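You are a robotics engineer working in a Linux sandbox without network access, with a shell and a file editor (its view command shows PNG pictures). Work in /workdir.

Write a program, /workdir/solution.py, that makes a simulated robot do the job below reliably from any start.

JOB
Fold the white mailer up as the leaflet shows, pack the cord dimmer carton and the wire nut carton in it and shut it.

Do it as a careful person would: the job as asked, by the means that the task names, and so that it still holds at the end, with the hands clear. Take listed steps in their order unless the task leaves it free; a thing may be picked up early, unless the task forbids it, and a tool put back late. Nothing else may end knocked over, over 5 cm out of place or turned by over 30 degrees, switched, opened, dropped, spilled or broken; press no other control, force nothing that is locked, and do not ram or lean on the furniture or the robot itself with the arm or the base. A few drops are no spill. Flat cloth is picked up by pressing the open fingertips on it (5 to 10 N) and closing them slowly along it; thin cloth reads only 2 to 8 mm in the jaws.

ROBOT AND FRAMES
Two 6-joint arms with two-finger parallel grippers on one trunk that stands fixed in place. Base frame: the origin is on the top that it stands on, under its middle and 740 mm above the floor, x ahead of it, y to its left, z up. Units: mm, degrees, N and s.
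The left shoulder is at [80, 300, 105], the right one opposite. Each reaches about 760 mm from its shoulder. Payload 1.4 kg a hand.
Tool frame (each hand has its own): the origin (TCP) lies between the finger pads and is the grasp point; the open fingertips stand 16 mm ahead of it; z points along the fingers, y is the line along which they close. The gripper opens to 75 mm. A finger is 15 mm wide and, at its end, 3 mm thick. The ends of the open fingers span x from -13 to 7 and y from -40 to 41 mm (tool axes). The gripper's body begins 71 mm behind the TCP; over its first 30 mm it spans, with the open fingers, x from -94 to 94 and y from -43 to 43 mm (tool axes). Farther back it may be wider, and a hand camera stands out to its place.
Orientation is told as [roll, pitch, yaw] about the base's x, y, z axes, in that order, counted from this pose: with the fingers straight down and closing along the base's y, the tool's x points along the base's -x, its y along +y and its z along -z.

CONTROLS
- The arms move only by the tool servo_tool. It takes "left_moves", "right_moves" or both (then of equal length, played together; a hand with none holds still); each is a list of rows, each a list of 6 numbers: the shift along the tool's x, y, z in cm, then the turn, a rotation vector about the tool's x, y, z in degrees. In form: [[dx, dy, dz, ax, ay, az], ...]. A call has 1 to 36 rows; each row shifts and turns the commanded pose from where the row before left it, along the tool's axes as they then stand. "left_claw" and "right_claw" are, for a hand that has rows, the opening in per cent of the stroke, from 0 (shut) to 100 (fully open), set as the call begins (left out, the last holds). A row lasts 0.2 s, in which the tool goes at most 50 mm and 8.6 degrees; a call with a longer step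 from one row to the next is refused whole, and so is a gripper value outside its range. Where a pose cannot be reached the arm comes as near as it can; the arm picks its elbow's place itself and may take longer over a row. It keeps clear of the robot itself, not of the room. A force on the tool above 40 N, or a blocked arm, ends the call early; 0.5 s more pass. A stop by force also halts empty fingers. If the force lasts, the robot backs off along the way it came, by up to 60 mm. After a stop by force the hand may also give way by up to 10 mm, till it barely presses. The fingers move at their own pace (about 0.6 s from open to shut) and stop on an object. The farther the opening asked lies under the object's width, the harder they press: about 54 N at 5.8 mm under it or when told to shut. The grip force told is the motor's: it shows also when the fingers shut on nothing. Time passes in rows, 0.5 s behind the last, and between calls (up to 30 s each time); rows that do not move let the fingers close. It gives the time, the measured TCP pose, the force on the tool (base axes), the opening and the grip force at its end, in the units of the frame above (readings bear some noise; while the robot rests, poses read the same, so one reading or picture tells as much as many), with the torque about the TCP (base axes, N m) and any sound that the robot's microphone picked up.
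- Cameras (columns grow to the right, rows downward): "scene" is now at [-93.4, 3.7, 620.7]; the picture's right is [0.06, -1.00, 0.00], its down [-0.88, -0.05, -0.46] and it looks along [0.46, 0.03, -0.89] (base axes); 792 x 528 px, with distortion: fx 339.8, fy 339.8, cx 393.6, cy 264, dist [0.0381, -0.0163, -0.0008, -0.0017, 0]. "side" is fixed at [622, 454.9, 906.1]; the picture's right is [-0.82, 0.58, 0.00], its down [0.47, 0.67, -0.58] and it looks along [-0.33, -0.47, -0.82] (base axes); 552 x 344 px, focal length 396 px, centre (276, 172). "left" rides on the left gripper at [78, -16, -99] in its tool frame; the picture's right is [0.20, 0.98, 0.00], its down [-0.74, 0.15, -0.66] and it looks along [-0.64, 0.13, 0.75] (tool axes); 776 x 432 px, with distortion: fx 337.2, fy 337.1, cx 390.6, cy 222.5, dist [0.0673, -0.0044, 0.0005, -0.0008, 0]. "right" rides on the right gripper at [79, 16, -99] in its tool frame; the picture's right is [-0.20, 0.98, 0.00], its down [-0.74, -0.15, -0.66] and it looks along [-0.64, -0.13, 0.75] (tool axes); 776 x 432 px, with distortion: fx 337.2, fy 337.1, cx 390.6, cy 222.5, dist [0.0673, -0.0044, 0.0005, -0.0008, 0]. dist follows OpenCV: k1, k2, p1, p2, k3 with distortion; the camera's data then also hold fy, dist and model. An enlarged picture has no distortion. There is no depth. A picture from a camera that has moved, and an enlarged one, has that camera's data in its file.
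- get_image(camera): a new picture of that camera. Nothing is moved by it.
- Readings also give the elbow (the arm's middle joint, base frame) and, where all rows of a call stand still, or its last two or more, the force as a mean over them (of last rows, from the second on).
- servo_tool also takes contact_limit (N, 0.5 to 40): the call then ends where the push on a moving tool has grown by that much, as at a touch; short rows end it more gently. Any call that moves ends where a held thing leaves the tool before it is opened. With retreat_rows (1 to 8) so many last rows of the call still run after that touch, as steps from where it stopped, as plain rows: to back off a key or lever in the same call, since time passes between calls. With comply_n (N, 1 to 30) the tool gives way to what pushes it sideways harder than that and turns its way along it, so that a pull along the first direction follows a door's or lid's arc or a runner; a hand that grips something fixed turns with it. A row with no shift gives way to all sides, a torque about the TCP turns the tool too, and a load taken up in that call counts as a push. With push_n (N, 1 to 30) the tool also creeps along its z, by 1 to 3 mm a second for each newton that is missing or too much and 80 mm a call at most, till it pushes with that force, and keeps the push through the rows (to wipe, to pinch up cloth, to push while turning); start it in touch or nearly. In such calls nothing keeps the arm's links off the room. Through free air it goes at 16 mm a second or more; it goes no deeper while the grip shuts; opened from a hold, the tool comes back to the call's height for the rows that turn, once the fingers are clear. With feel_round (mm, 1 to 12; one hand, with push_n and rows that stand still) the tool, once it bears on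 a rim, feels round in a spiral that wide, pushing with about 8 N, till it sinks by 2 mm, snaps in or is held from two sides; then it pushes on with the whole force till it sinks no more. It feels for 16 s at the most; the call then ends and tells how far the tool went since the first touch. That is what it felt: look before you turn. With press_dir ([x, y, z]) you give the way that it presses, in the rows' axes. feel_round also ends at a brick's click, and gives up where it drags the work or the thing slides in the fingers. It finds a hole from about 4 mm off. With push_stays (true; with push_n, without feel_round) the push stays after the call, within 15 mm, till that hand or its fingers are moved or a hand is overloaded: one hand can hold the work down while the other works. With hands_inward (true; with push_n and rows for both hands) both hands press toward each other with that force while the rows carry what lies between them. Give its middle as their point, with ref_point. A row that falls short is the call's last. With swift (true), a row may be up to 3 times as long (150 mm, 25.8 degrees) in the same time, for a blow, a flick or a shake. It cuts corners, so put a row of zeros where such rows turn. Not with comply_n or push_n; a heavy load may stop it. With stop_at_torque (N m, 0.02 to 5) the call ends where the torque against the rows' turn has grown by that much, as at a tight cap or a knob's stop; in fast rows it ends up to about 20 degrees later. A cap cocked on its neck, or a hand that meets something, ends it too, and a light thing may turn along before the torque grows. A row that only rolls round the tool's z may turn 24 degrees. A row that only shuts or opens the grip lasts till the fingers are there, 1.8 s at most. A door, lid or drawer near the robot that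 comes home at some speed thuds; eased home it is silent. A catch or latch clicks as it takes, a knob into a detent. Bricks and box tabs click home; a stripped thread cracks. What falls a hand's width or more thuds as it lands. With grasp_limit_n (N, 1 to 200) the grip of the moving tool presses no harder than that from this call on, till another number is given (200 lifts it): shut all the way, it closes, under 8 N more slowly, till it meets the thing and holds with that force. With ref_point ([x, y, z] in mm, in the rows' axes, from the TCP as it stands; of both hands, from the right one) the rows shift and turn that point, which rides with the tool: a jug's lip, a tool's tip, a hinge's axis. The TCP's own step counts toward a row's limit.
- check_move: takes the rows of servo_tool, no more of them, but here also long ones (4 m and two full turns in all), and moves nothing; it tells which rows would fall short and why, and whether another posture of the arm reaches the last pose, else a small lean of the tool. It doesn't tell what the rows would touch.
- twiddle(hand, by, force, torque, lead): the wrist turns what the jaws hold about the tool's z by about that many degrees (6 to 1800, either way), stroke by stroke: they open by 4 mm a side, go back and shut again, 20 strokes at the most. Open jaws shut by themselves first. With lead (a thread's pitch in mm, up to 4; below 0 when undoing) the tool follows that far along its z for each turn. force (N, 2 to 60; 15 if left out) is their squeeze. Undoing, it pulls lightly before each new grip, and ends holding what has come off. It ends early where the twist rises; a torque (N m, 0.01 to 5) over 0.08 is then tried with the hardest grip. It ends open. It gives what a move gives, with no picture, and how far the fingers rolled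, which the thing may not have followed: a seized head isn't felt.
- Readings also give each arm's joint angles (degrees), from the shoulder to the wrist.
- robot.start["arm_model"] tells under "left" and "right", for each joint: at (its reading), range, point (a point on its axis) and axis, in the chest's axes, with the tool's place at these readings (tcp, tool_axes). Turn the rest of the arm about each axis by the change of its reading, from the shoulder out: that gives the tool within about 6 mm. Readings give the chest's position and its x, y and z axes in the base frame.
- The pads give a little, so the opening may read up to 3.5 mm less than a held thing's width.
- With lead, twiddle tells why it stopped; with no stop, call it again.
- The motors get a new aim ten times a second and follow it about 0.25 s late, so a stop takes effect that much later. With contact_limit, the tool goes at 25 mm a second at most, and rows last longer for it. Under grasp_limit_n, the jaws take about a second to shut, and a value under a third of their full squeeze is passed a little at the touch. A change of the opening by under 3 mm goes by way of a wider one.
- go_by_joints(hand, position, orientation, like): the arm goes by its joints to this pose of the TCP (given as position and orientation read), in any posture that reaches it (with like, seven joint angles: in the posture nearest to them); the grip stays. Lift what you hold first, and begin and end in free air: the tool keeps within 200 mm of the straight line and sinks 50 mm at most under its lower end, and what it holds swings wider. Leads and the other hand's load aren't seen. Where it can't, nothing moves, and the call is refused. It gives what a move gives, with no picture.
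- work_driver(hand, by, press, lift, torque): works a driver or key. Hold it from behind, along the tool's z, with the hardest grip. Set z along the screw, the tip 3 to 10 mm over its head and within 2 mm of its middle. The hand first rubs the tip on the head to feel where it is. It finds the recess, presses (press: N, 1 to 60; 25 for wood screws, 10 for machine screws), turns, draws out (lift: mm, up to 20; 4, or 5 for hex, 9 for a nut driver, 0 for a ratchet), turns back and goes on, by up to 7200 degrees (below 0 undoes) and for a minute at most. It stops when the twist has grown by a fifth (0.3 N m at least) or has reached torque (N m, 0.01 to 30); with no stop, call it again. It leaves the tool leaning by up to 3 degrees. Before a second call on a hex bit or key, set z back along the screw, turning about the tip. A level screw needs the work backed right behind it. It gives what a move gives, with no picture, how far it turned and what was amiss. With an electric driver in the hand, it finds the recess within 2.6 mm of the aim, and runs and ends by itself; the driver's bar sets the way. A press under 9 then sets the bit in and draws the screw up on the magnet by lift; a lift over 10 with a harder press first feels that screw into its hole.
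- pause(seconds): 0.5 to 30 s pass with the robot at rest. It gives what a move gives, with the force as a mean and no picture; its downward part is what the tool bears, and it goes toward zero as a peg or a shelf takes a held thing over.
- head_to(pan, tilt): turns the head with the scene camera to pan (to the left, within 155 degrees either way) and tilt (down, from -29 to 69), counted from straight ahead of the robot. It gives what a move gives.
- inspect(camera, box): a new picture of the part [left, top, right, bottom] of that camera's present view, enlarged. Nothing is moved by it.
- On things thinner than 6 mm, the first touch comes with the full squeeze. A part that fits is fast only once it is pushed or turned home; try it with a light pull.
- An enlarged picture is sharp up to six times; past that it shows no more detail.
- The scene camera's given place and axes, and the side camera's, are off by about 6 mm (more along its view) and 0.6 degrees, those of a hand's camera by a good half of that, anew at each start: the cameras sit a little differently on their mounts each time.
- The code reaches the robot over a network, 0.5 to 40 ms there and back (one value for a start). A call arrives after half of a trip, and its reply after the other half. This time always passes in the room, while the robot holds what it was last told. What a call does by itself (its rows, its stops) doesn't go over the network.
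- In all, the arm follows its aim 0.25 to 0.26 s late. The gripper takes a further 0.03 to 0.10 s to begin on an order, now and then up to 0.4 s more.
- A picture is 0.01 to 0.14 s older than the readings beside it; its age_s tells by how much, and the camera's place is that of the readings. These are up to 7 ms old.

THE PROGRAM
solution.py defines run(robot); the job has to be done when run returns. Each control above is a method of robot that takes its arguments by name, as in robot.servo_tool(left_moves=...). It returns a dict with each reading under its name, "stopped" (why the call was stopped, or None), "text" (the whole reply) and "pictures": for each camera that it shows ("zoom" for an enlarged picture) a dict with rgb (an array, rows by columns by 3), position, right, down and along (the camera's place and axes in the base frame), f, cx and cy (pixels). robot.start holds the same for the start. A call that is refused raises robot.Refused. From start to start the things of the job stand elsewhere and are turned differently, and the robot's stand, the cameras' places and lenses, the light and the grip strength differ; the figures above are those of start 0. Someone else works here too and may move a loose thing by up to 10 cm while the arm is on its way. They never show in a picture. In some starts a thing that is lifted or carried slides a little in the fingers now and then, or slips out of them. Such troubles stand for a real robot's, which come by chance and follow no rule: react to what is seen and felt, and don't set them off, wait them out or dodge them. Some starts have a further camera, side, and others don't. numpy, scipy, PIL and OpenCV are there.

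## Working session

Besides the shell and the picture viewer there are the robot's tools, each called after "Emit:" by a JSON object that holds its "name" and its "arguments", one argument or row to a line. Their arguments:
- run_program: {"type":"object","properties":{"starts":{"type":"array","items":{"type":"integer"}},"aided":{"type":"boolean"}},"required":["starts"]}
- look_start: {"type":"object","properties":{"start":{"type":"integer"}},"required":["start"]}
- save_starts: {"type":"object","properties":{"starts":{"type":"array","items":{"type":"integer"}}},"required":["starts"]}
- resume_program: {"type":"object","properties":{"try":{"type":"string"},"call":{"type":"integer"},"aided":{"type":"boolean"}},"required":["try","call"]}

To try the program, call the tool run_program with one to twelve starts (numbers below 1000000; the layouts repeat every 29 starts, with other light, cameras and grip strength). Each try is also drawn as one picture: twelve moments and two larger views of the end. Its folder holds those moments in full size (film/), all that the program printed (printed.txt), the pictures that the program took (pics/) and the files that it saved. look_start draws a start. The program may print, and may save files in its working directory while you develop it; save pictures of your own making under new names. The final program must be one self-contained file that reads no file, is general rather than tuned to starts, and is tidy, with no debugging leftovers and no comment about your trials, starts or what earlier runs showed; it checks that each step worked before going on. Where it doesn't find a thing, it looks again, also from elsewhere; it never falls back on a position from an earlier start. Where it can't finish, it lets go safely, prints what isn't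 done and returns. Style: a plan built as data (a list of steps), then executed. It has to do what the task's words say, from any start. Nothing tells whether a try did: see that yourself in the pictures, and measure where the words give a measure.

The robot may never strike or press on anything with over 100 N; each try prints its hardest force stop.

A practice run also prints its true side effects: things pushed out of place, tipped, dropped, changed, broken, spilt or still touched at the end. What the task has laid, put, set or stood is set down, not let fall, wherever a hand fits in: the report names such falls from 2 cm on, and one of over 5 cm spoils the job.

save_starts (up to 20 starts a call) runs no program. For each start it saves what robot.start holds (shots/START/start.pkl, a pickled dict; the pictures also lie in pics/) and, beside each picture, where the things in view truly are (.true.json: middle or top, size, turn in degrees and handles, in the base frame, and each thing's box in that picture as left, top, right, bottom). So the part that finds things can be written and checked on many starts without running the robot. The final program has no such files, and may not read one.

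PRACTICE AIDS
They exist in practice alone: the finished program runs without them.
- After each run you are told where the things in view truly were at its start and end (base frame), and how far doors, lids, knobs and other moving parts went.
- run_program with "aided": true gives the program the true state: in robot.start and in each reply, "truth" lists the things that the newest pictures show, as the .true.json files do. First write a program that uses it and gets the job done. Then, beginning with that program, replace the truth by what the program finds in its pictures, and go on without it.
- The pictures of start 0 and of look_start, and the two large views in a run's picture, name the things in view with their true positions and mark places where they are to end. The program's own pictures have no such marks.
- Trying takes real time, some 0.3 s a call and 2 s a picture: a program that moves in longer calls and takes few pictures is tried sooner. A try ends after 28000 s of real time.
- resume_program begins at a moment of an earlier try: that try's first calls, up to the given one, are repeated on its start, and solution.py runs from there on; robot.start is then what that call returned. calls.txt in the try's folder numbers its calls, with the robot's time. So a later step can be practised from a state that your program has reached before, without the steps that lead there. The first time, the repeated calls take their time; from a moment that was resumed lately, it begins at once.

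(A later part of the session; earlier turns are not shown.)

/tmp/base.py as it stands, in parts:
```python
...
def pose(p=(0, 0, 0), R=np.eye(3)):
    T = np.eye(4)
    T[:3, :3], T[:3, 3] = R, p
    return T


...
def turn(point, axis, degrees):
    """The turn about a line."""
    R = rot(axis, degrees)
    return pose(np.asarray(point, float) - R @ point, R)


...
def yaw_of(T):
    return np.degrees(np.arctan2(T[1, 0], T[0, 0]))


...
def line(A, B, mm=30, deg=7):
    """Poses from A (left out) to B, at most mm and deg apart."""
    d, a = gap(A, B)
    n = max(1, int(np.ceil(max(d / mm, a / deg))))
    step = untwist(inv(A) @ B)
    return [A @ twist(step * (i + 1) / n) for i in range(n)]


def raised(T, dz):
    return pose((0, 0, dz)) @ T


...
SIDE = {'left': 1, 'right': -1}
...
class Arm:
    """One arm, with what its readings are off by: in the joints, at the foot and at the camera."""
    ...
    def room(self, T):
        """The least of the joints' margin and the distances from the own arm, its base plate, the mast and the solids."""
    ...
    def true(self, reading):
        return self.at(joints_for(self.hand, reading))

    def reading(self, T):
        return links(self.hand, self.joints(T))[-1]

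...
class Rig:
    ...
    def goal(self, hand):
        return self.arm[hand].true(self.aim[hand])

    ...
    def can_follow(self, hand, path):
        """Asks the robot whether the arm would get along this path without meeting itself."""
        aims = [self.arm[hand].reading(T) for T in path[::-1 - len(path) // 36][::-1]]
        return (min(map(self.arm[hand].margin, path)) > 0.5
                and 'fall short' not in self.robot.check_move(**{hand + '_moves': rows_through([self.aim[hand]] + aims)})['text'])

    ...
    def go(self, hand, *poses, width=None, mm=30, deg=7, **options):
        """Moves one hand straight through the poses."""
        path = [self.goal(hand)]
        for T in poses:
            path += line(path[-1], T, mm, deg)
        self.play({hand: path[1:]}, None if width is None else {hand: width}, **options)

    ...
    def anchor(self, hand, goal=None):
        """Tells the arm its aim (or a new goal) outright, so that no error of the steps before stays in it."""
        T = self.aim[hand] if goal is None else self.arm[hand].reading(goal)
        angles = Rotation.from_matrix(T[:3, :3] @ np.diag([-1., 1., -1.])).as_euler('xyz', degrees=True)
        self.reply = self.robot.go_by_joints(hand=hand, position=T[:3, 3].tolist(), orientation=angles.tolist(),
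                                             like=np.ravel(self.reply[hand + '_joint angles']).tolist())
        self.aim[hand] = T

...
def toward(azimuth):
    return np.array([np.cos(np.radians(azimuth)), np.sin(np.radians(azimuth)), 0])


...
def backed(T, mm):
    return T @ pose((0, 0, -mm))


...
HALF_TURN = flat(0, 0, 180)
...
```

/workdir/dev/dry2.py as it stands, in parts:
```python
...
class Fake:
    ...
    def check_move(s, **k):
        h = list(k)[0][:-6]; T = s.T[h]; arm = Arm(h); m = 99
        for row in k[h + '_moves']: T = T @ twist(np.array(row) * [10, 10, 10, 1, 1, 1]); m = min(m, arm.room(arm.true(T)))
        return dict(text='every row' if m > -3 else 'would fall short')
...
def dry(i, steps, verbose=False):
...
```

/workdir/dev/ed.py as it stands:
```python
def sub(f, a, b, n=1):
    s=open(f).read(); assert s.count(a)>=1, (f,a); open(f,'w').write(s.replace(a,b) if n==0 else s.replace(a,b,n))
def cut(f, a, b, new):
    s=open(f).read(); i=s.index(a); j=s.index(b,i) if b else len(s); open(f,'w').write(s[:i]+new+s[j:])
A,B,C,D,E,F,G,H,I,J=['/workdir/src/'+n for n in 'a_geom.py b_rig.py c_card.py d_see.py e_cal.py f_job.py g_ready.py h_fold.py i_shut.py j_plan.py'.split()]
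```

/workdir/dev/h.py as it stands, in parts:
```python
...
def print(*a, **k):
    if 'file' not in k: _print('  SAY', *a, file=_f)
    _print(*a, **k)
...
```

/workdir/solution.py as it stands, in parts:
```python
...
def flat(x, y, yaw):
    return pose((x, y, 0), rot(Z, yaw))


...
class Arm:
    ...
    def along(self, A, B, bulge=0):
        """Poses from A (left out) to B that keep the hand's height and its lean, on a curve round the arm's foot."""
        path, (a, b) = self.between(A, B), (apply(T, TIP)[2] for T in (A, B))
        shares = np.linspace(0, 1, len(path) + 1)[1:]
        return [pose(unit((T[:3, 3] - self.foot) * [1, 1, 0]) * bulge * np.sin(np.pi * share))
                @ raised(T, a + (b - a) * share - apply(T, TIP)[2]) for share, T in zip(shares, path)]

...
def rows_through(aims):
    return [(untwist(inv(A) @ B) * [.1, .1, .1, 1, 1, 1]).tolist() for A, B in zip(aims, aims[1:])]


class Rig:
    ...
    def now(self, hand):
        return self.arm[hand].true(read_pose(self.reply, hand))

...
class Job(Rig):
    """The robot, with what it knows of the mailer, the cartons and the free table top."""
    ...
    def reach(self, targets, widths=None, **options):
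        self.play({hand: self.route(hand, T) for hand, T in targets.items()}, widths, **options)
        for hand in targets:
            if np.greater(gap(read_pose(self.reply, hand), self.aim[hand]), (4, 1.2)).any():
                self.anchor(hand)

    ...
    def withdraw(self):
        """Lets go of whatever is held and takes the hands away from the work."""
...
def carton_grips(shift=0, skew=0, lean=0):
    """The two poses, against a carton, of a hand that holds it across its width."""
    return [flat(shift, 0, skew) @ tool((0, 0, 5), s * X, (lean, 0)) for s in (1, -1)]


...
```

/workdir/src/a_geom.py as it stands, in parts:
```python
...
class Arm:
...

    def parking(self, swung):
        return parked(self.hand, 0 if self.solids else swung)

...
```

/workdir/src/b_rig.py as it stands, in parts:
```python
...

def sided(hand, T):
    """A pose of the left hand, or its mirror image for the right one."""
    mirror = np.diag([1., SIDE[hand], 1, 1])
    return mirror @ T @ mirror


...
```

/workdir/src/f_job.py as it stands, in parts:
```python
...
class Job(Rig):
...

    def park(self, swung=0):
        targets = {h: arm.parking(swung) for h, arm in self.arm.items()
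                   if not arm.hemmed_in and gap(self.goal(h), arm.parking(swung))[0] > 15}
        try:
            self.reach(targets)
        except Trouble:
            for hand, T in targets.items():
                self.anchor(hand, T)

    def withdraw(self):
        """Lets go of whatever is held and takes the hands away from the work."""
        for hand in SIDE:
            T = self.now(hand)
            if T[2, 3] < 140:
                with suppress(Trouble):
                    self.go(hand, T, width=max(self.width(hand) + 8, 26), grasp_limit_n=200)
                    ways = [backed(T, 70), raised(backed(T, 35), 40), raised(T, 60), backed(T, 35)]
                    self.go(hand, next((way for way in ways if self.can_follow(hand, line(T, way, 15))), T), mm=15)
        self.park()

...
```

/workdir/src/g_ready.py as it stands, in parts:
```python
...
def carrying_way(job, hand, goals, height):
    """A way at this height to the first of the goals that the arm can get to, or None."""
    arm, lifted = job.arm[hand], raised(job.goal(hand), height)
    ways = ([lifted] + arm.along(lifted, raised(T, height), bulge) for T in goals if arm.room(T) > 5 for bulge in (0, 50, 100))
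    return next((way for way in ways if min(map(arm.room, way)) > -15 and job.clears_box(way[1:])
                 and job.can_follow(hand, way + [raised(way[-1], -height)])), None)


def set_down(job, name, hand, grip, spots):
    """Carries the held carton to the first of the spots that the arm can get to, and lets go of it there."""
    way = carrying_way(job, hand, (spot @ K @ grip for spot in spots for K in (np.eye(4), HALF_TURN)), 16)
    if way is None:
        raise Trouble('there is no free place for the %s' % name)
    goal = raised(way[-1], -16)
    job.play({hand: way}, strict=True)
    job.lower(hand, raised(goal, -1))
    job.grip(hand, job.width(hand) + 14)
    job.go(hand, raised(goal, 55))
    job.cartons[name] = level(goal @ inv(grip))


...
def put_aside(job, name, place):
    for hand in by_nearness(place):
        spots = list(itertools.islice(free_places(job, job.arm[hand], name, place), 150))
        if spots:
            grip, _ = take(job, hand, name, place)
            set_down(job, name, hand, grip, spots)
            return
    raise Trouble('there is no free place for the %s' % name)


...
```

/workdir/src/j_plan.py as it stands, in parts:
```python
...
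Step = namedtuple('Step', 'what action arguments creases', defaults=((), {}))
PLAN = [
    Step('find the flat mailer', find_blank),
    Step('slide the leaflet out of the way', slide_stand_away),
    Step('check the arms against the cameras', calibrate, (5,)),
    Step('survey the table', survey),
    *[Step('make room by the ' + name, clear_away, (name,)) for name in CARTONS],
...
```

Emit:
{"name": "resume_program", "arguments": {
  "try": "098_start253",
  "call": 61
}}

```text
start 253: the program ran to its end; ended at 100 s after 15 calls; force stops 0; side effects: none; picture: runs/099_start253/film.png
truly, at the start (base frame, mm): white mailer middle [253.0, 135.0, 2.0], turned 60.0 degrees; cord dimmer carton middle [122.0, 525.0, 9.0], turned -145.0 degrees; white mailer inside top [250.0, 137.0, 3.0], turned 60.0 degrees; wire nut carton middle [161.0, -159.0, 9.0], turned 114.0 degrees; white mailer right inner wall middle [347.0, 299.0, 2.0], turned to -0.0 degrees (shut 90.0, open 0.0); white mailer right wall top middle [330.0, 269.0, 2.0], turned to -0.0 degrees (shut 90.0, open 0.0); white mailer right outer wall middle [313.0, 239.0, 2.0], turned to -0.0 degrees (shut 90.0, open 0.0); white mailer right front ear middle [378.0, 188.0, 2.0], turned to -0.0 degrees (shut 90.0, open 0.0); white mailer right back ear middle [236.0, 269.0, 2.0], turned to 0.0 degrees (shut 90.0, open 0.0); white mailer front wall middle [325.0, 94.0, 2.0], turned to 0.0 degrees (shut 90.0, open 0.0); white mailer right lid wing middle [161.0, 303.0, 2.0], turned to 0.0 degrees (shut 90.0, open 0.0); white mailer back wall middle [181.0, 176.0, 2.0], turned to -0.0 degrees (shut 90.0, open 0.0); white mailer lid middle [111.0, 217.0, 2.0], turned to -0.0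 degrees (shut 90.0, open 0.0); white mailer left front ear middle [271.0, 1.0, 2.0], turned to -0.0 degrees (shut 90.0, open 0.0); white mailer left outer wall middle [194.0, 31.0, 2.0], turned to -0.0 degrees (shut 90.0, open 0.0); white mailer left back ear middle [129.0, 82.0, 2.0], turned to 0.0 degrees (shut 90.0, open 0.0)
truly, at the end (base frame, mm): white mailer middle [253.0, 135.0, 2.0], turned 60.0 degrees; cord dimmer carton middle [122.0, 525.0, 9.0], turned -145.0 degrees; white mailer inside top [250.0, 137.0, 3.0], turned 60.0 degrees; wire nut carton middle [-30.0, -170.0, 9.0], turned -120.0 degrees; white mailer right back ear middle [236.0, 269.0, 2.0], turned to 0.0 degrees (shut 90.0, open 0.0); white mailer right wall top middle [330.0, 269.0, 2.0], turned to -0.0 degrees (shut 90.0, open 0.0); white mailer right outer wall middle [313.0, 239.0, 2.0], turned to -0.0 degrees (shut 90.0, open 0.0); white mailer right inner wall middle [347.0, 299.0, 2.0], turned to -0.0 degrees (shut 90.0, open 0.0); white mailer right lid wing middle [161.0, 303.0, 2.0], turned to 0.0 degrees (shut 90.0, open 0.0); white mailer back wall middle [181.0, 176.0, 2.0], turned to -0.0 degrees (shut 90.0, open 0.0); white mailer right front ear middle [378.0, 188.0, 2.0], turned to -0.0 degrees (shut 90.0, open 0.0); white mailer lid middle [111.0, 217.0, 2.0], turned to -0.0 degrees (shut 90.0, open 0.0); white mailer left inner wall middle [160.0, -29.0, 2.0], turned to -0.0 degrees (shut 90.0, open 0.0); white mailer front wall middle [325.0, 94.0, 2.0], turned to 0.0 degrees (shut 90.0, open 0.0); white mailer left wall top middle [176.0, 0.0, 2.0], turned to -0.0 degrees (shut 90.0, open 0.0); white mailer tuck flap middle [43.0, 255.0, 2.0], turned to -0.0 degrees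 (shut 90.0, open 0.0)
truly, parts that move: white mailer right inner wall turns from 90 (shut) to 0 (open) degrees: -0 at the start, -0 to -0 on the way, -0 at the end; white mailer right wall top turns from 90 (shut) to 0 (open) degrees: -0 at the start, -0 to -0 on the way, -0 at the end; white mailer right outer wall turns from 90 (shut) to 0 (open) degrees: -0 at the start, -0 to -0 on the way, -0 at the end; white mailer right front ear turns from 90 (shut) to 0 (open) degrees: -0 at the start, -0 to -0 on the way, -0 at the end; white mailer right back ear turns from 90 (shut) to 0 (open) degrees: 0 at the start, 0 to 0 on the way, 0 at the end; white mailer front wall turns from 90 (shut) to 0 (open) degrees: 0 at the start, 0 to 0 on the way, 0 at the end; white mailer right lid wing turns from 90 (shut) to 0 (open) degrees: 0 at the start, 0 to 0 on the way, 0 at the end; white mailer back wall turns from 90 (shut) to 0 (open) degrees: -0 at the start, -0 to -0 on the way, -0 at the end
01, -0.02]
right_width: 60.8
right_grasp_force: 0.1
right_joint angles: [137.2, -28.1, 0.0, 150.0, 61.0, 89.3, -104.4]
right_elbow: [136.0, -371.0, 337.9]
right joints allow a turn about the tool's z of: [0.0, 0.0]
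chest position: [0.1, -0.0, 105.0]
chest axes: [[1.0, 0.0, 0.0], [0.0, 1.0, 0.0], [0.0, 0.0, 1.0]]
head pan, tilt: [-0.1, 62.0]
up 4 room -4 | every row is in reach
up 8 room -3 | every row is in reach
up 16 room -3 | every row is in reach
up 30 room -3 | every row is in reach
up 55 room -3 | every row is in reach
up 90 room -3 | every row is in reach
az 0 room -42 | right hand would fall short: row 1, 2, 3, 4, 5, 6, 7 (row 1: the arm would meet the robot's body; short by 6.0 mm and 0.0 degrees; no clear posture reaches the last pose from here)
az 45 room -15 | right hand would fall short: row 1, 2, 3, 4, 5, 6, 7 (row 1: the arm would meet the robot's body; short by 4.0 mm and 0.0 degrees; no clear posture reaches the last pose from here; it does with the tool turned by [4.0, -14.0, 1.0] degrees about the base axes)
az 90 room -3 | every row is in reach
az 135 room -4 | every row is in reach
az 180 room -0 | every row is in reach
az 225 room -4 | right hand would fall short: row 1 (row 1: the arm would meet the robot's body; short by 4.0 mm and 0.0 degrees; another posture of the arm reaches the last pose)
az 270 room -25 | right hand would fall short: row 1, 2, 3, 4, 5, 6, 7 (row 1: the arm would meet the robot's body; short by 5.0 mm and 0.0 degrees; no clear posture reaches the last pose from here)
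az 315 room -38 | right hand would fall short: row 1, 2, 3, 4, 5, 6, 7 (row 1: the arm would meet the robot's body; short by 6.0 mm and 0.0 degrees; no clear posture reaches the last pose from here)
t: 99.7
left_position: [266.1, 300.4, 170.4]
left_orientation: [29.7, -13.6, -66.6]
left_ft_force: [-0.1, 0.4, -0.2]
left_moment: [0.04, 0.0, 0.01]
left_width: 75.2
left_grasp_force: 0.1
left_joint angles: [16.8, -37.5, 0.0, 125.1, 61.2, 99.5, -48.8]
left_elbow: [-75.1, 340.9, 314.1]
right_position: [-11.6, -179.1, 72.3]
right_orientation: [2.4, -1.4, -118.3]
right_ft_force: [-0.1, 0.3, -0.2]
right_moment: [0.07, -0.02, 0.0]
right_width: 60.8
right_grasp_force: 0.1
right_joint angles: [137.3, -31.2, 0.0, 139.0, 74.9, 89.3, -104.4]
right_elbow: [146.1, -378.9, 331.0]
right joints allow a turn about the tool's z of: [240.0, 0.0]
chest position: [0.1, -0.0, 105.0]
chest axes: [[1.0, 0.0, 0.0], [0.0, 1.0, 0.0], [0.0, 0.0, 1.0]]
head pan, tilt: [-0.1, 62.0]
```

Emit:
{"name": "resume_program", "arguments": {
  "try": "098_start293",
  "call": 83
}}

```text
start 293: the program ran to its end; ended at 119 s after 13 calls; force stops 0; side effects: pm nuts is still touched; picture: runs/100_start293/film.png
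truly, at the start (base frame, mm): white mailer middle [398.0, -248.0, 2.0], turned -4.0 degrees; cord dimmer carton middle [732.0, -126.0, 9.0], turned -37.0 degrees; white mailer inside top [398.0, -244.0, 3.0], turned -4.0 degrees; wire nut carton middle [155.0, -43.0, 9.0], turned 110.0 degrees; white mailer front wall middle [393.0, -330.0, 2.0], turned to 0.0 degrees (shut 90.0, open 0.0); mailer leaflet middle [431.0, 191.0, 133.0], turned 13.0 degrees; white mailer right front ear middle [500.0, -336.0, 2.0], turned to -0.0 degrees (shut 90.0, open 0.0); white mailer left front ear middle [286.0, -322.0, 2.0], turned to -0.0 degrees (shut 90.0, open 0.0); white mailer right outer wall middle [518.0, -255.0, 2.0], turned to -0.0 degrees (shut 90.0, open 0.0); white mailer back wall middle [404.0, -165.0, 2.0], turned to -0.0 degrees (shut 90.0, open 0.0); white mailer left outer wall middle [278.0, -240.0, 2.0], turned to -0.0 degrees (shut 90.0, open 0.0); white mailer right wall top middle [553.0, -258.0, 2.0], turned to -0.0 degrees (shut 90.0, open 0.0); white mailer left wall top middle [244.0, -238.0, 2.0], turned to -0.0 degrees (shut 90.0, open 0.0); white mailer right back ear middle [511.0, -173.0, 2.0], turned to 0.0 degrees (shut 90.0, open 0.0); white mailer left back ear middle [296.0, -159.0, 2.0], turned to 0.0 degrees (shut 90.0, open 0.0); white mailer right inner wall middle [587.0, -260.0, 2.0], turned to -0.0 degrees (shut 90.0, open 0.0)
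truly, at the end (base frame, mm): white mailer middle [398.0, -248.0, 2.0], turned -4.0 degrees; cord dimmer carton middle [732.0, -126.0, 9.0], turned -37.0 degrees; white mailer inside top [398.0, -244.0, 3.0], turned -4.0 degrees; wire nut carton middle [118.0, -117.0, 9.0], turned 104.0 degrees; white mailer left inner wall middle [210.0, -235.0, 2.0], turned to -0.0 degrees (shut 90.0, open 0.0); white mailer left front ear middle [286.0, -322.0, 2.0], turned to -0.0 degrees (shut 90.0, open 0.0); white mailer left outer wall middle [278.0, -240.0, 2.0], turned to -0.0 degrees (shut 90.0, open 0.0); white mailer left wall top middle [244.0, -238.0, 2.0], turned to -0.0 degrees (shut 90.0, open 0.0); white mailer left back ear middle [296.0, -159.0, 2.0], turned to 0.0 degrees (shut 90.0, open 0.0); white mailer left lid wing middle [309.0, -77.0, 2.0], turned to 0.0 degrees (shut 90.0, open 0.0); white mailer front wall middle [393.0, -330.0, 2.0], turned to 0.0 degrees (shut 90.0, open 0.0); white mailer back wall middle [404.0, -165.0, 2.0], turned to -0.0 degrees (shut 90.0, open 0.0); white mailer right front ear middle [500.0, -336.0, 2.0], turned to -0.0 degrees (shut 90.0, open 0.0); white mailer lid middle [409.0, -84.0, 2.0], turned to -0.0 degrees (shut 90.0, open 0.0); white mailer right outer wall middle [518.0, -255.0, 2.0], turned to -0.0 degrees (shut 90.0, open 0.0); white mailer tuck flap middle [414.0, -6.0, 2.0], turned to -0.0 degrees (shut 90.0, open 0.0)
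truly, parts that move: white mailer front wall turns from 90 (shut) to 0 (open) degrees: 0 at the start, 0 to 0 on the way, 0 at the end; white mailer right front ear turns from 90 (shut) to 0 (open) degrees: -0 at the start, -0 to -0 on the way, -0 at the end; white mailer left front ear turns from 90 (shut) to 0 (open) degrees: -0 at the start, -0 to -0 on the way, -0 at the end; white mailer right outer wall turns from 90 (shut) to 0 (open) degrees: -0 at the start, -0 to -0 on the way, -0 at the end; white mailer back wall turns from 90 (shut) to 0 (open) degrees: -0 at the start, -0 to -0 on the way, -0 at the end; white mailer left outer wall turns from 90 (shut) to 0 (open) degrees: -0 at the start, -0 to -0 on the way, -0 at the end; white mailer right wall top turns from 90 (shut) to 0 (open) degrees: -0 at the start, -0 to -0 on the way, -0 at the end; white mailer left wall top turns from 90 (shut) to 0 (open) degrees: -0 at the start, -0 to -0 on the way, -0 at the end
t: 118.9
left_position: [122.2, -98.0, 22.5]
left_orientation: [-1.3, 2.8, -76.3]
left_ft_force: [-0.4, 0.2, 0.4]
left_mean force: [0.19, -0.44, 0.46]
left_moment: [0.04, 0.02, 0.04]
left_width: 46.8
left_grasp_force: 20.0
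left_joint angles: [80.1, 45.2, 0.0, 65.5, 71.9, 88.5, 3.8]
left_elbow: [96.1, 96.0, 291.1]
right_position: [266.2, -294.8, 170.0]
right_orientation: [-28.3, -17.1, 62.5]
right_ft_force: [0.3, 0.6, 1.0]
right_mean force: [-0.07, 0.0, -0.23]
right_moment: [0.0, 0.07, 0.02]
right_width: 74.9
right_grasp_force: 0.1
right_joint angles: [16.7, -37.1, 0.0, 124.7, 60.7, 98.3, -43.8]
right_elbow: [-73.1, -339.8, 316.1]
left joints allow a turn about the tool's z of: [120.0, -40.0]
chest position: [-0.0, 0.3, 104.9]
chest axes: [[1.0, 0.0, 0.0], [0.0, 1.0, 0.0], [0.0, 0.0, 1.0]]
head pan, tilt: [-0.1, 61.9]
up 4 room 15 | every row is in reach
up 8 room 14 | every row is in reach
up 16 room 13 | every row is in reach
up 30 room 10 | every row is in reach
up 55 room 4 | every row is in reach
up 90 room -6 | left hand would fall short: row 10, 11, 12 (row 10: joint 4 at its end (1 is at the shoulder); short by 6.0 mm and 0.0 degrees; no clear posture reaches the last pose from here; it does with the tool turned by [-8.0, -13.0, 0.0] degrees about the base axes)
to 150 -116 room 7 | left hand would fall short: row 3, 4 (row 3: the arm would meet the other arm; short by 11.0 mm and 0.0 degrees; no clear posture reaches the last pose from here; it does with the tool turned by [4.0, -15.0, -1.0] degrees about the base axes)
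to 200 -100 room 7 | left hand would fall short: row 3, 4, 5, 6, 7 (row 3: the arm would meet the other arm; short by 13.0 mm and 0.0 degrees; no clear posture reaches the last pose from here; it does with the tool turned by [7.0, -29.0, -1.0] degrees about the base axes)
to 200 0 room 13 | left hand would fall short: row 5, 6, 7, 8, 9, 10 (row 5: the arm would meet the other arm; short by 4.0 mm and 0.0 degrees; another posture of the arm reaches the last pose)
to 150 0 room 13 | every row is in reach
to 150 100 room 13 | every row is in reach
to 200 100 room 13 | every row is in reach
to 60 130 room 2 | every row is in reach
```

```bash
cd /workdir && cp bak/solution_098.py solution.py; ls -dt runs/* | head -3; for d in $(ls -dt runs/* | head -2); do cat $d/printed.txt; done
```

```text
runs/100_start293
runs/099_start253
runs/098_start264
t: 118.9
left_position: [122.2, -98.0, 22.5]
left_orientation: [-1.3, 2.8, -76.3]
left_ft_force: [-0.4, 0.2, 0.4]
left_mean force: [0.19, -0.44, 0.46]
left_moment: [0.04, 0.02, 0.04]
left_width: 46.8
left_grasp_force: 20.0
left_joint angles: [80.1, 45.2, 0.0, 65.5, 71.9, 88.5, 3.8]
left_elbow: [96.1, 96.0, 291.1]
right_position: [266.2, -294.8, 170.0]
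right_orientation: [-28.3, -17.1, 62.5]
right_ft_force: [0.3, 0.6, 1.0]
right_mean force: [-0.07, 0.0, -0.23]
right_moment: [0.0, 0.07, 0.02]
right_width: 74.9
right_grasp_force: 0.1
right_joint angles: [16.7, -37.1, 0.0, 124.7, 60.7, 98.3, -43.8]
right_elbow: [-73.1, -339.8, 316.1]
left joints allow a turn about the tool's z of: [120.0, -40.0]
chest position: [-0.0, 0.3, 104.9]
chest axes: [[1.0, 0.0, 0.0], [0.0, 1.0, 0.0], [0.0, 0.0, 1.0]]
head pan, tilt: [-0.1, 61.9]
up 4 room 15 | every row is in reach
up 8 room 14 | every row is in reach
up 16 room 13 | every row is in reach
up 30 room 10 | every row is in reach
up 55 room 4 | every row is in reach
up 90 room -6 | left hand would fall short: row 10, 11, 12 (row 10: joint 4 at its end (1 is at the shoulder); short by 6.0 mm and 0.0 degrees; no clear posture reaches the last pose from here; it does with the tool turned by [-8.0, -13.0, 0.0] degrees about the base axes)
to 150 -116 room 7 | left hand would fall short: row 3, 4 (row 3: the arm would meet the other arm; short by 11.0 mm and 0.0 degrees; no clear posture reaches the last pose from here; it does with the tool turned by [4.0, -15.0, -1.0] degrees about the base axes)
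to 200 -100 room 7 | left hand would fall short: row 3, 4, 5, 6, 7 (row 3: the arm would meet the other arm; short by 13.0 mm and 0.0 degrees; no clear posture reaches the last pose from here; it does with the tool turned by [7.0, -29.0, -1.0] degrees about the base axes)
to 200 0 room 13 | left hand would fall short: row 5, 6, 7, 8, 9, 10 (row 5: the arm would meet the other arm; short by 4.0 mm and 0.0 degrees; another posture of the arm reaches the last pose)
to 150 0 room 13 | every row is in reach
to 150 100 room 13 | every row is in reach
to 200 100 room 13 | every row is in reach
to 60 130 room 2 | every row is in reach
t: 98.7
left_position: [266.1, 300.4, 170.4]
left_orientation: [29.7, -13.6, -66.6]
left_ft_force: [0.6, 0.2, -0.7]
left_mean force: [-0.07, 0.04, 0.22]
left_moment: [0.02, 0.02, 0.01]
left_width: 75.2
left_grasp_force: 0.1
left_joint angles: [16.8, -37.5, 0.0, 125.1, 61.2, 99.5, -48.8]
left_elbow: [-75.1, 340.9, 314.1]
right_position: [-10.8, -179.0, 18.2]
right_orientation: [2.6, -1.4, -118.5]
right_ft_force: [-0.5, 0.8, -0.8]
right_mean force: [-0.15, 0.06, 1.23]
right_moment: [0.0, -0.01, -0.02]
right_width: 60.8
right_grasp_force: 0.1
right_joint angles: [137.2, -28.1, 0.0, 150.0, 61.0, 89.3, -104.4]
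right_elbow: [136.0, -371.0, 337.9]
right joints allow a turn about the tool's z of: [0.0, 0.0]
chest position: [0.1, -0.0, 105.0]
chest axes: [[1.0, 0.0, 0.0], [0.0, 1.0, 0.0], [0.0, 0.0, 1.0]]
head pan, tilt: [-0.1, 62.0]
up 4 room -4 | every row is in reach
up 8 room -3 | every row is in reach
up 16 room -3 | every row is in reach
up 30 room -3 | every row is in reach
up 55 room -3 | every row is in reach
up 90 room -3 | every row is in reach
az 0 room -42 | right hand would fall short: row 1, 2, 3, 4, 5, 6, 7 (row 1: the arm would meet the robot's body; short by 6.0 mm and 0.0 degrees; no clear posture reaches the last pose from here)
az 45 room -15 | right hand would fall short: row 1, 2, 3, 4, 5, 6, 7 (row 1: the arm would meet the robot's body; short by 4.0 mm and 0.0 degrees; no clear posture reaches the last pose from here; it does with the tool turned by [4.0, -14.0, 1.0] degrees about the base axes)
az 90 room -3 | every row is in reach
az 135 room -4 | every row is in reach
az 180 room -0 | every row is in reach
az 225 room -4 | right hand would fall short: row 1 (row 1: the arm would meet the robot's body; short by 4.0 mm and 0.0 degrees; another posture of the arm reaches the last pose)
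az 270 room -25 | right hand would fall short: row 1, 2, 3, 4, 5, 6, 7 (row 1: the arm would meet the robot's body; short by 5.0 mm and 0.0 degrees; no clear posture reaches the last pose from here)
az 315 room -38 | right hand would fall short: row 1, 2, 3, 4, 5, 6, 7 (row 1: the arm would meet the robot's body; short by 6.0 mm and 0.0 degrees; no clear posture reaches the last pose from here)
t: 99.7
left_position: [266.1, 300.4, 170.4]
left_orientation: [29.7, -13.6, -66.6]
left_ft_force: [-0.1, 0.4, -0.2]
left_moment: [0.04, 0.0, 0.01]
left_width: 75.2
left_grasp_force: 0.1
left_joint angles: [16.8, -37.5, 0.0, 125.1, 61.2, 99.5, -48.8]
left_elbow: [-75.1, 340.9, 314.1]
right_position: [-11.6, -179.1, 72.3]
right_orientation: [2.4, -1.4, -118.3]
right_ft_force: [-0.1, 0.3, -0.2]
right_moment: [0.07, -0.02, 0.0]
right_width: 60.8
right_grasp_force: 0.1
right_joint angles: [137.3, -31.2, 0.0, 139.0, 74.9, 89.3, -104.4]
right_elbow: [146.1, -378.9, 331.0]
right joints allow a turn about the tool's z of: [240.0, 0.0]
chest position: [0.1, -0.0, 105.0]
chest axes: [[1.0, 0.0, 0.0], [0.0, 1.0, 0.0], [0.0, 0.0, 1.0]]
head pan, tilt: [-0.1, 62.0]
```

```bash
cd /workdir && grep -n "carrying_way\|set_down\|put_aside\|take(" src/*.py && cat > /tmp/e.py <<'E'
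exec(open('/workdir/dev/ed.py').read())
G='/workdir/src/g_ready.py'
sub(A,'''    def parking(self, swung):''','''    def read_room(self, T):
        """The room at T as the robot finds it, which goes by its readings."""
        plain = Arm(self.hand)
        return plain.room(plain.true(self.reading(T)))

    def parking(self, swung):''')
sub(F,'''    def park(self, swung=0):''','''    def edge_away(self, hand):
        """Takes a hand that stands close by the robot's own body to where it has more room."""
        arm, T = self.arm[hand], self.goal(hand)
        if arm.read_room(T) < 8:
            ways = sorted(lifts(T, 25, 30), key=arm.read_room, reverse=True)
            with suppress(Trouble):
                self.go(hand, next((way for way in ways if self.can_follow(hand, line(T, way, 10))), T), mm=10)

    def park(self, swung=0):''')
sub(F,'''            for hand, T in targets.items():
                self.anchor(hand, T)''','''            for hand, T in targets.items():
                self.edge_away(hand)
                self.anchor(hand, T)''')
sub(F,'''raised(T, 60), backed(T, 35)]
''','''raised(T, 60), backed(T, 35)]
                    ways += sorted(lifts(T, 15, 50), key=self.arm[hand].read_room, reverse=True)
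''')
sub(B,'''def sided(hand, T):''','''def lifts(T, aside, up):
    """T, raised and shifted to each side in turn."""
    return [pose(aside * toward(azimuth) + up * Z) @ T for azimuth in range(0, 360, 30)]


def sided(hand, T):''')
sub(G,'''    way = carrying_way(job, hand, (spot @ K @ grip for spot in spots for K in (np.eye(4), HALF_TURN)), 16)
''','''    goals = [spot @ K @ grip for spot in spots for K in (np.eye(4), HALF_TURN)]
    way = carrying_way(job, hand, sorted(goals, key=lambda T: job.arm[hand].read_room(T) < 5), 16)
''')
sub(G,'''        if spots:
            grip, _ = take''','''        if spots:
            if SIDE[hand] * place[1, 3] < 0:
                job.park(45)
            grip, _ = take''')
E
python3 /tmp/e.py && sed -n '/^def pack/,/^def crease_wings/p' src/*.py; grep -n "def bring_back" -A22 src/*.py | head -60
```

```text
src/g_ready.py:138:def take(job, hand, name, place):
src/g_ready.py:162:def carrying_way(job, hand, goals, height):
src/g_ready.py:170:def set_down(job, name, hand, grip, spots):
src/g_ready.py:172:    way = carrying_way(job, hand, (spot @ K @ grip for spot in spots for K in (np.eye(4), HALF_TURN)), 16)
src/g_ready.py:206:def put_aside(job, name, place):
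src/g_ready.py:210:            grip, _ = take(job, hand, name, place)
src/g_ready.py:211:            set_down(job, name, hand, grip, spots)
src/g_ready.py:222:        put_aside(job, name, place)
src/g_ready.py:237:    put_aside(job, name, place)
src/i_shut.py:17:        grip, straight = take(job, hand, name, place)
src/i_shut.py:18:        way = straight and carrying_way(job, hand, [job.on(hand, tool((-12, 250, 5), Y))], 25)
src/i_shut.py:22:        set_down(job, name, hand, grip, [job.on(hand, flat(-12, 235, yaw)) for yaw in (90, 60, 120, 30, 150, 0)])
def packed(job, name):
    """Whether the carton's colour is seen in the box."""
    colour, (length, width, height), under = CARTONS[name]
    view, inside = job.close_view(), apply(job.box, block(range(-46, 47), range(-76, 77), [under + height]))
    return sample(view.tinted(colour), view.project(inside)[None]).sum() > 0.3 * length * width


def fetch(job, name):
    """Brings a carton beside the box in a straight grip. One that cannot be taken so is first set down there."""
    for _ in range(3):
        place = job.find_carton(name)
        hand = by_nearness(place)[0]
        grip, straight = take(job, hand, name, place)
        way = straight and carrying_way(job, hand, [job.on(hand, tool((-12, 250, 5), Y))], 25)
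        if way:
            job.play({hand: way}, strict=True)
            return hand
        set_down(job, name, hand, grip, [job.on(hand, flat(-12, 235, yaw)) for yaw in (90, 60, 120, 30, 150, 0)])
    raise Trouble('the %s cannot be taken straight' % name)


def pack(job, name):
    """Lifts a carton over the side wall and sets it down inside."""
    if packed(job, name):
        return
    hand, height = fetch(job, name), CARTONS[name].level
    inside, over, beside, low = (job.on(hand, tool(point, Y)) for point in (
        (-2, 0, height + 5), (-12, 0, 87), (-12, 250, 87), (-12, 250, 30)))
    try:
        job.confirm()
        job.go(hand, beside, over, raised(inside, 45 - height), strict=True)
        job.lower(hand, raised(inside, -1))
    except Trouble:
        if job.width(hand) > 30:
            job.go(hand, *([over, beside] if gap(job.now(hand), low)[0] > 80 else []), low, raised(low, -26))
        raise
    job.grip(hand, job.width(hand) + 6)
    job.go(hand, raised(inside, 45 - height), over, beside)
    job.park()
    job.look()
    if not packed(job, name):
        raise Trouble('the %s is not seen in the box' % name)


# ---------------------------------------------------------------- the lid

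@contextmanager
def wall_held(job, hand, approach, width):
    """Holds the box down by a side wall with the other hand, while this one begins at `approach`."""
    def at(y, z):
        return job.on(other, placed((0, y, z), leaning(90, 35, 180), (1.5, 1.5, 16)))

    other = OTHER[hand]
    job.reach({other: at(111, 95), hand: approach}, {other: 0, hand: width})
    job.confirm()
    job.steer({other: line(job.goal(other), at(84, 71))}, (1, 1, 0), rows=2, rounds=2)
    job.go(other, raised(job.goal(other), -7), job.arm[other].loaded(at(84, 66), -24 * Z))
    if gap(job.now(other), at(84, 66))[0] > 15:
        raise Trouble('the finger slipped off the side wall')
    yield
    job.go(other, at(84, 66), at(111, 95))


def crease_wings(job):
src/h_fold.py:141:def bring_back(job):
src/h_fold.py-142-    """Brings the turned box back if it has strayed. Once its side walls stand, it may lie nearer the table's edge."""
src/h_fold.py-143-    if job.angles['front'] < 78 or job.angles['lid'] > 20:
src/h_fold.py-144-        return
src/h_fold.py-145-    (mm, degrees), border = gap(job.box, job.home), 35 if job.angles['right inner'] > 60 else 47
src/h_fold.py-146-    if degrees < 60 and (mm > 25 or degrees > 6 or job.box[0, 3] > job.table_edge - border):
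src/h_fold.py-147-        slide_home(job, aside=130)
src/h_fold.py-148-        job.park()
src/h_fold.py-149-        job.look()
src/h_fold.py-150-
src/h_fold.py-151-
src/h_fold.py-152-# ---------------------------------------------------------------- ears
src/h_fold.py-153-# From here on, poses are given for the left hand at the turned box; Job.on mirrors them for the right one.
src/h_fold.py-154-
src/h_fold.py-155-def panel(name, angles):
src/h_fold.py-156-    return HALF_TURN @ folded(angles)[name]
src/h_fold.py-157-
src/h_fold.py-158-
src/h_fold.py-159-@contextmanager
src/h_fold.py-160-def side_held(job, hand, approach, width):
src/h_fold.py-161-    """Holds the flat side panel down with the other hand, while this one begins at `approach`."""
src/h_fold.py-162-    other = OTHER[hand]
src/h_fold.py-163-    hold = job.on(other, placed((0, 180, 3), leaning(90, 20, 90)))
```

```bash
cd /workdir && cat src/[a-j]_*.py > solution.py && cat >> solution.py <<'E'

def run(robot):
    job = Job(robot)
    hand = 'right' if robot.start['right_position'][2] < 60 else 'left'
    arm = job.arm[hand]
    if hand == 'right':
        print('read room', arm.read_room(job.goal(hand)))
        try:
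            job.go(hand, pose((8, -3, 55)) @ job.goal(hand)); print('lifted')
        except Trouble as e: print('trouble', e, job.reply['right_position'])
        job.go(hand, job.now(hand), width=69)
        T = job.now(hand)
        print([job.can_follow(hand, line(T, w, 15)) for w in [backed(T, 70), raised(backed(T, 35), 40), raised(T, 60), backed(T, 35)] + sorted(lifts(T, 15, 50), key=arm.read_room, reverse=True)[:4]])
        job.withdraw(); print('parked', job.reply['right_position'], job.reply['left_position'])
    else:
        goals = [flat(x, y, yaw) @ g for x, y in ((60, 150), (120, 140), (0, 160)) for yaw in (0, 45, 90, 135) for g in carton_grips()]
        print('before', [carrying_way(job, hand, [T], 16) is not None for T in goals[::2]])
        job.reach({'right': job.arm['right'].parking(45)})
        print('after', [carrying_way(job, hand, [T], 16) is not None for T in goals[::2]])
E
python3 -m py_compile solution.py
```

```text
(no output)
```

Emit:
{"name": "resume_program", "arguments": {
  "try": "098_start253",
  "call": 61
}}

```text
start 253: the program ran to its end; ended at 108 s after 14 calls; force stops 0; side effects: none; picture: runs/101_start253/film.png
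truly, at the start (base frame, mm): white mailer middle [253.0, 135.0, 2.0], turned 60.0 degrees; cord dimmer carton middle [122.0, 525.0, 9.0], turned -145.0 degrees; white mailer inside top [250.0, 137.0, 3.0], turned 60.0 degrees; wire nut carton middle [161.0, -159.0, 9.0], turned 114.0 degrees; white mailer right inner wall middle [347.0, 299.0, 2.0], turned to -0.0 degrees (shut 90.0, open 0.0); white mailer right wall top middle [330.0, 269.0, 2.0], turned to -0.0 degrees (shut 90.0, open 0.0); white mailer right outer wall middle [313.0, 239.0, 2.0], turned to -0.0 degrees (shut 90.0, open 0.0); white mailer right front ear middle [378.0, 188.0, 2.0], turned to -0.0 degrees (shut 90.0, open 0.0); white mailer right back ear middle [236.0, 269.0, 2.0], turned to 0.0 degrees (shut 90.0, open 0.0); white mailer front wall middle [325.0, 94.0, 2.0], turned to 0.0 degrees (shut 90.0, open 0.0); white mailer right lid wing middle [161.0, 303.0, 2.0], turned to 0.0 degrees (shut 90.0, open 0.0); white mailer back wall middle [181.0, 176.0, 2.0], turned to -0.0 degrees (shut 90.0, open 0.0); white mailer lid middle [111.0, 217.0, 2.0], turned to -0.0 degrees (shut 90.0, open 0.0); white mailer left front ear middle [271.0, 1.0, 2.0], turned to -0.0 degrees (shut 90.0, open 0.0); white mailer left outer wall middle [194.0, 31.0, 2.0], turned to -0.0 degrees (shut 90.0, open 0.0); white mailer left back ear middle [129.0, 82.0, 2.0], turned to 0.0 degrees (shut 90.0, open 0.0)
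truly, at the end (base frame, mm): white mailer middle [253.0, 135.0, 2.0], turned 60.0 degrees; cord dimmer carton middle [122.0, 525.0, 9.0], turned -145.0 degrees; white mailer inside top [250.0, 137.0, 3.0], turned 60.0 degrees; wire nut carton middle [-30.0, -170.0, 9.0], turned -120.0 degrees; white mailer right back ear middle [236.0, 269.0, 2.0], turned to 0.0 degrees (shut 90.0, open 0.0); white mailer right wall top middle [330.0, 269.0, 2.0], turned to -0.0 degrees (shut 90.0, open 0.0); white mailer right outer wall middle [313.0, 239.0, 2.0], turned to -0.0 degrees (shut 90.0, open 0.0); white mailer right inner wall middle [347.0, 299.0, 2.0], turned to -0.0 degrees (shut 90.0, open 0.0); white mailer right lid wing middle [161.0, 303.0, 2.0], turned to 0.0 degrees (shut 90.0, open 0.0); white mailer back wall middle [181.0, 176.0, 2.0], turned to -0.0 degrees (shut 90.0, open 0.0); white mailer right front ear middle [378.0, 188.0, 2.0], turned to -0.0 degrees (shut 90.0, open 0.0); white mailer lid middle [111.0, 217.0, 2.0], turned to -0.0 degrees (shut 90.0, open 0.0); white mailer front wall middle [325.0, 94.0, 2.0], turned to 0.0 degrees (shut 90.0, open 0.0); white mailer tuck flap middle [43.0, 255.0, 2.0], turned to -0.0 degrees (shut 90.0, open 0.0); white mailer left back ear middle [129.0, 82.0, 2.0], turned to 0.0 degrees (shut 90.0, open 0.0); white mailer left lid wing middle [61.0, 130.0, 2.0], turned to 0.0 degrees (shut 90.0, open 0.0)
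truly, parts that move: white mailer right inner wall turns from 90 (shut) to 0 (open) degrees: -0 at the start, -0 to -0 on the way, -0 at the end; white mailer right wall top turns from 90 (shut) to 0 (open) degrees: -0 at the start, -0 to -0 on the way, -0 at the end; white mailer right outer wall turns from 90 (shut) to 0 (open) degrees: -0 at the start, -0 to -0 on the way, -0 at the end; white mailer right front ear turns from 90 (shut) to 0 (open) degrees: -0 at the start, -0 to -0 on the way, -0 at the end; white mailer right back ear turns from 90 (shut) to 0 (open) degrees: 0 at the start, 0 to 0 on the way, 0 at the end; white mailer front wall turns from 90 (shut) to 0 (open) degrees: 0 at the start, 0 to 0 on the way, 0 at the end; white mailer right lid wing turns from 90 (shut) to 0 (open) degrees: 0 at the start, 0 to 0 on the way, 0 at the end; white mailer back wall turns from 90 (shut) to 0 (open) degrees: -0 at the start, -0 to -0 on the way, -0 at the end
read room -7.308692967686617
trouble an arm fell short of its pose [-10.9, -179.2, 25.2]
[False, False, False, False, True, True, True, True]
parked [264.2, -297.4, 165.1] [266.1, 300.4, 170.4]
```

Emit:
{"name": "resume_program", "arguments": {
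  "try": "098_start293",
  "call": 83
}}

```text
start 293: the program ran to its end; ended at 121 s after 9 calls; force stops 0; side effects: pm nuts is still touched; picture: runs/102_start293/film.png
truly, at the start (base frame, mm): white mailer middle [398.0, -248.0, 2.0], turned -4.0 degrees; cord dimmer carton middle [732.0, -126.0, 9.0], turned -37.0 degrees; white mailer inside top [398.0, -244.0, 3.0], turned -4.0 degrees; wire nut carton middle [155.0, -43.0, 9.0], turned 110.0 degrees; white mailer front wall middle [393.0, -330.0, 2.0], turned to 0.0 degrees (shut 90.0, open 0.0); mailer leaflet middle [431.0, 191.0, 133.0], turned 13.0 degrees; white mailer right front ear middle [500.0, -336.0, 2.0], turned to -0.0 degrees (shut 90.0, open 0.0); white mailer left front ear middle [286.0, -322.0, 2.0], turned to -0.0 degrees (shut 90.0, open 0.0); white mailer right outer wall middle [518.0, -255.0, 2.0], turned to -0.0 degrees (shut 90.0, open 0.0); white mailer back wall middle [404.0, -165.0, 2.0], turned to -0.0 degrees (shut 90.0, open 0.0); white mailer left outer wall middle [278.0, -240.0, 2.0], turned to -0.0 degrees (shut 90.0, open 0.0); white mailer right wall top middle [553.0, -258.0, 2.0], turned to -0.0 degrees (shut 90.0, open 0.0); white mailer left wall top middle [244.0, -238.0, 2.0], turned to -0.0 degrees (shut 90.0, open 0.0); white mailer right back ear middle [511.0, -173.0, 2.0], turned to 0.0 degrees (shut 90.0, open 0.0); white mailer left back ear middle [296.0, -159.0, 2.0], turned to 0.0 degrees (shut 90.0, open 0.0); white mailer right inner wall middle [587.0, -260.0, 2.0], turned to -0.0 degrees (shut 90.0, open 0.0)
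truly, at the end (base frame, mm): white mailer middle [398.0, -248.0, 2.0], turned -4.0 degrees; cord dimmer carton middle [732.0, -126.0, 9.0], turned -37.0 degrees; white mailer inside top [398.0, -244.0, 3.0], turned -4.0 degrees; wire nut carton middle [118.0, -117.0, 9.0], turned 104.0 degrees; white mailer left inner wall middle [210.0, -235.0, 2.0], turned to -0.0 degrees (shut 90.0, open 0.0); white mailer left wall top middle [244.0, -238.0, 2.0], turned to -0.0 degrees (shut 90.0, open 0.0); white mailer left back ear middle [296.0, -159.0, 2.0], turned to 0.0 degrees (shut 90.0, open 0.0); white mailer left lid wing middle [309.0, -77.0, 2.0], turned to 0.0 degrees (shut 90.0, open 0.0); white mailer left front ear middle [286.0, -322.0, 2.0], turned to -0.0 degrees (shut 90.0, open 0.0); white mailer left outer wall middle [278.0, -240.0, 2.0], turned to -0.0 degrees (shut 90.0, open 0.0); white mailer front wall middle [393.0, -330.0, 2.0], turned to 0.0 degrees (shut 90.0, open 0.0); white mailer back wall middle [404.0, -165.0, 2.0], turned to -0.0 degrees (shut 90.0, open 0.0); white mailer lid middle [409.0, -84.0, 2.0], turned to -0.0 degrees (shut 90.0, open 0.0); white mailer tuck flap middle [414.0, -6.0, 2.0], turned to -0.0 degrees (shut 90.0, open 0.0); white mailer right front ear middle [500.0, -336.0, 2.0], turned to -0.0 degrees (shut 90.0, open 0.0); white mailer right outer wall middle [518.0, -255.0, 2.0], turned to -0.0 degrees (shut 90.0, open 0.0)
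truly, parts that move: white mailer front wall turns from 90 (shut) to 0 (open) degrees: 0 at the start, 0 to 0 on the way, 0 at the end; white mailer right front ear turns from 90 (shut) to 0 (open) degrees: -0 at the start, -0 to -0 on the way, -0 at the end; white mailer left front ear turns from 90 (shut) to 0 (open) degrees: -0 at the start, -0 to -0 on the way, -0 at the end; white mailer right outer wall turns from 90 (shut) to 0 (open) degrees: -0 at the start, -0 to -0 on the way, -0 at the end; white mailer back wall turns from 90 (shut) to 0 (open) degrees: -0 at the start, -0 to -0 on the way, -0 at the end; white mailer left outer wall turns from 90 (shut) to 0 (open) degrees: -0 at the start, -0 to -0 on the way, -0 at the end; white mailer right wall top turns from 90 (shut) to 0 (open) degrees: -0 at the start, -0 to -0 on the way, -0 at the end; white mailer left wall top turns from 90 (shut) to 0 (open) degrees: -0 at the start, -0 to -0 on the way, -0 at the end
before [False, False, False, True, True, True, False, False, False, False, False, False]
after [False, False, False, True, True, True, False, False, False, False, False, False]
```

```bash
cd /workdir && cp bak/solution_098.py solution.py; for d in $(ls -dt runs/* | head -2); do echo $d; cat $d/printed.txt; done
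```

```text
runs/102_start293
before [False, False, False, True, True, True, False, False, False, False, False, False]
after [False, False, False, True, True, True, False, False, False, False, False, False]
runs/101_start253
read room -7.308692967686617
trouble an arm fell short of its pose [-10.9, -179.2, 25.2]
[False, False, False, False, True, True, True, True]
parked [264.2, -297.4, 165.1] [266.1, 300.4, 170.4]
```

```bash
cd /workdir && cat > /tmp/d.py <<'E'
src=open('/workdir/dev/dry5.py').read().split("names=[s.what")[0]
exec(src)
_sd=set_down
def set_down(job,name,hand,grip,spots):
    print(hand,name,job.goal(hand)[:3,3],[(int(s[0,3]),int(s[1,3]),int(round(yaw_of(s)))) for s in spots][:150]); _sd(job,name,hand,grip,spots)
def mv(j): j.C['wire nut carton']=flat(120,-116,103)
f=dry(3,[Step('setup',setup),Step('mv',mv)]+PLAN[2:6],True)
E
python3 /tmp/d.py
```

```text
layout 3 [ 398. -248.] -94 [array([ 732., -126.]), array([155., -43.])]
  setup                                            0 s  (cpu 0.0)
  mv                                               0 s  (cpu 0.0)
  survey the table                                 4 s  (cpu 0.1)
  make room by the cord dimmer carton              0 s  (cpu 0.0)
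left wire nut carton [ 120.22 -116.97   21.  ] [(20, 120, 150), (30, 120, 150), (190, 290, 120), (210, 290, 75), (200, 300, 120), (210, 300, 120), (240, 300, 0), (240, 300, 30), (210, 310, 135), (250, 300, 0), (220, 310, 135), (260, 300, 0), (270, 300, 0), (250, 310, 0), (250, 310, 15), (250, 310, 165), (280, 300, 0), (260, 310, 165), (260, 310, 0), (260, 310, 15), (290, 300, 0), (230, 320, 150), (270, 310, 0), (270, 310, 165), (270, 310, 15), (240, 320, 150), (300, 300, 0), (250, 320, 15), (250, 320, 165), (250, 320, 150), (250, 320, 0), (200, 290, 120), (280, 310, 0), (280, 310, 15), (280, 310, 165), (310, 300, 0), (260, 320, 165), (260, 320, 0), (260, 320, 15), (260, 320, 150), (290, 310, 15), (290, 310, 165), (290, 310, 0), (220, 290, 60), (270, 320, 15), (270, 320, 150), (270, 320, 165), (270, 320, 0), (320, 300, 0), (300, 310, 15), (300, 310, 165), (300, 310, 0), (280, 320, 165), (280, 320, 150), (280, 320, 0), (280, 320, 15), (250, 330, 165), (250, 330, 0), (310, 310, 165), (310, 310, 15), (310, 310, 0), (260, 330, 0), (260, 330, 165), (290, 320, 0), (290, 320, 15), (290, 320, 165), (290, 320, 150), (220, 300, 120), (270, 330, 0), (270, 330, 165), (320, 310, 0), (320, 310, 15), (320, 310, 165), (240, 340, 165), (300, 320, 15), (300, 320, 0), (300, 320, 150), (300, 320, 165), (280, 330, 0), (280, 330, 165), (250, 340, 165), (250, 340, 0), (330, 310, 150), (330, 310, 165), (330, 310, 0), (330, 310, 15), (310, 320, 150), (310, 320, 15), (310, 320, 0), (310, 320, 165), (260, 340, 0), (260, 340, 165), (250, 300, 15), (290, 330, 165), (290, 330, 0), (340, 310, 150), (340, 310, 15), (340, 310, 0), (340, 310, 165), (320, 320, 165), (320, 320, 150), (320, 320, 15), (320, 320, 0), (270, 340, 0), (270, 340, 165), (300, 330, 0), (300, 330, 165), (280, 340, 165), (280, 340, 0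), (330, 320, 0), (330, 320, 15), (330, 320, 165), (330, 320, 150), (350, 310, 0), (350, 310, 135), (350, 310, 150), (350, 310, 165), (350, 310, 15), (310, 330, 165), (310, 330, 0), (290, 340, 165), (290, 340, 0), (340, 320, 15), (340, 320, 165), (340, 320, 150), (340, 320, 0), (320, 330, 165), (320, 330, 0), (360, 310, 0), (360, 310, 165), (360, 310, 15), (360, 310, 135), (360, 310, 150), (300, 340, 0), (300, 340, 165), (350, 320, 150), (350, 320, 15), (350, 320, 0), (350, 320, 165), (330, 330, 165), (330, 330, 0), (370, 310, 135), (370, 310, 165), (370, 310, 150), (370, 310, 15), (370, 310, 0), (310, 340, 0), (310, 340, 165), (340, 330, 0), (340, 330, 165)]
   put wire [190. 289.] 120
  make room by the wire nut carton                15 s  (cpu 13.2)
```

```bash
cd /workdir && cat src/[a-j]_*.py > solution.py && cat >> solution.py <<'E'

def run(robot):
    job = Job(robot); hand = 'left'; arm = job.arm[hand]
    spots = [(20, 120, 150), (190, 290, 120), (210, 290, 75), (240, 300, 0), (240, 300, 30), (250, 310, 165), (300, 300, 0), (350, 310, 135)]
    def tell(tag):
        lifted = raised(job.goal(hand), 16)
        for s in spots:
            for g in carton_grips():
                T = flat(*s) @ g
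                if arm.room(T) < 5: continue
                way = [lifted] + arm.along(lifted, raised(T, 16), 0)
                aims = [arm.reading(P) for P in way[::-1 - len(way) // 36][::-1]]
                print(tag, s, 'room %.0f' % min(map(arm.room, way)), robot.check_move(left_moves=rows_through([job.aim[hand]] + aims))['text'][:130])
    tell('before')
    job.reach({'right': job.arm['right'].parking(45)})
    tell('after')
E
python3 -m py_compile solution.py
```

```text
(no output)
```

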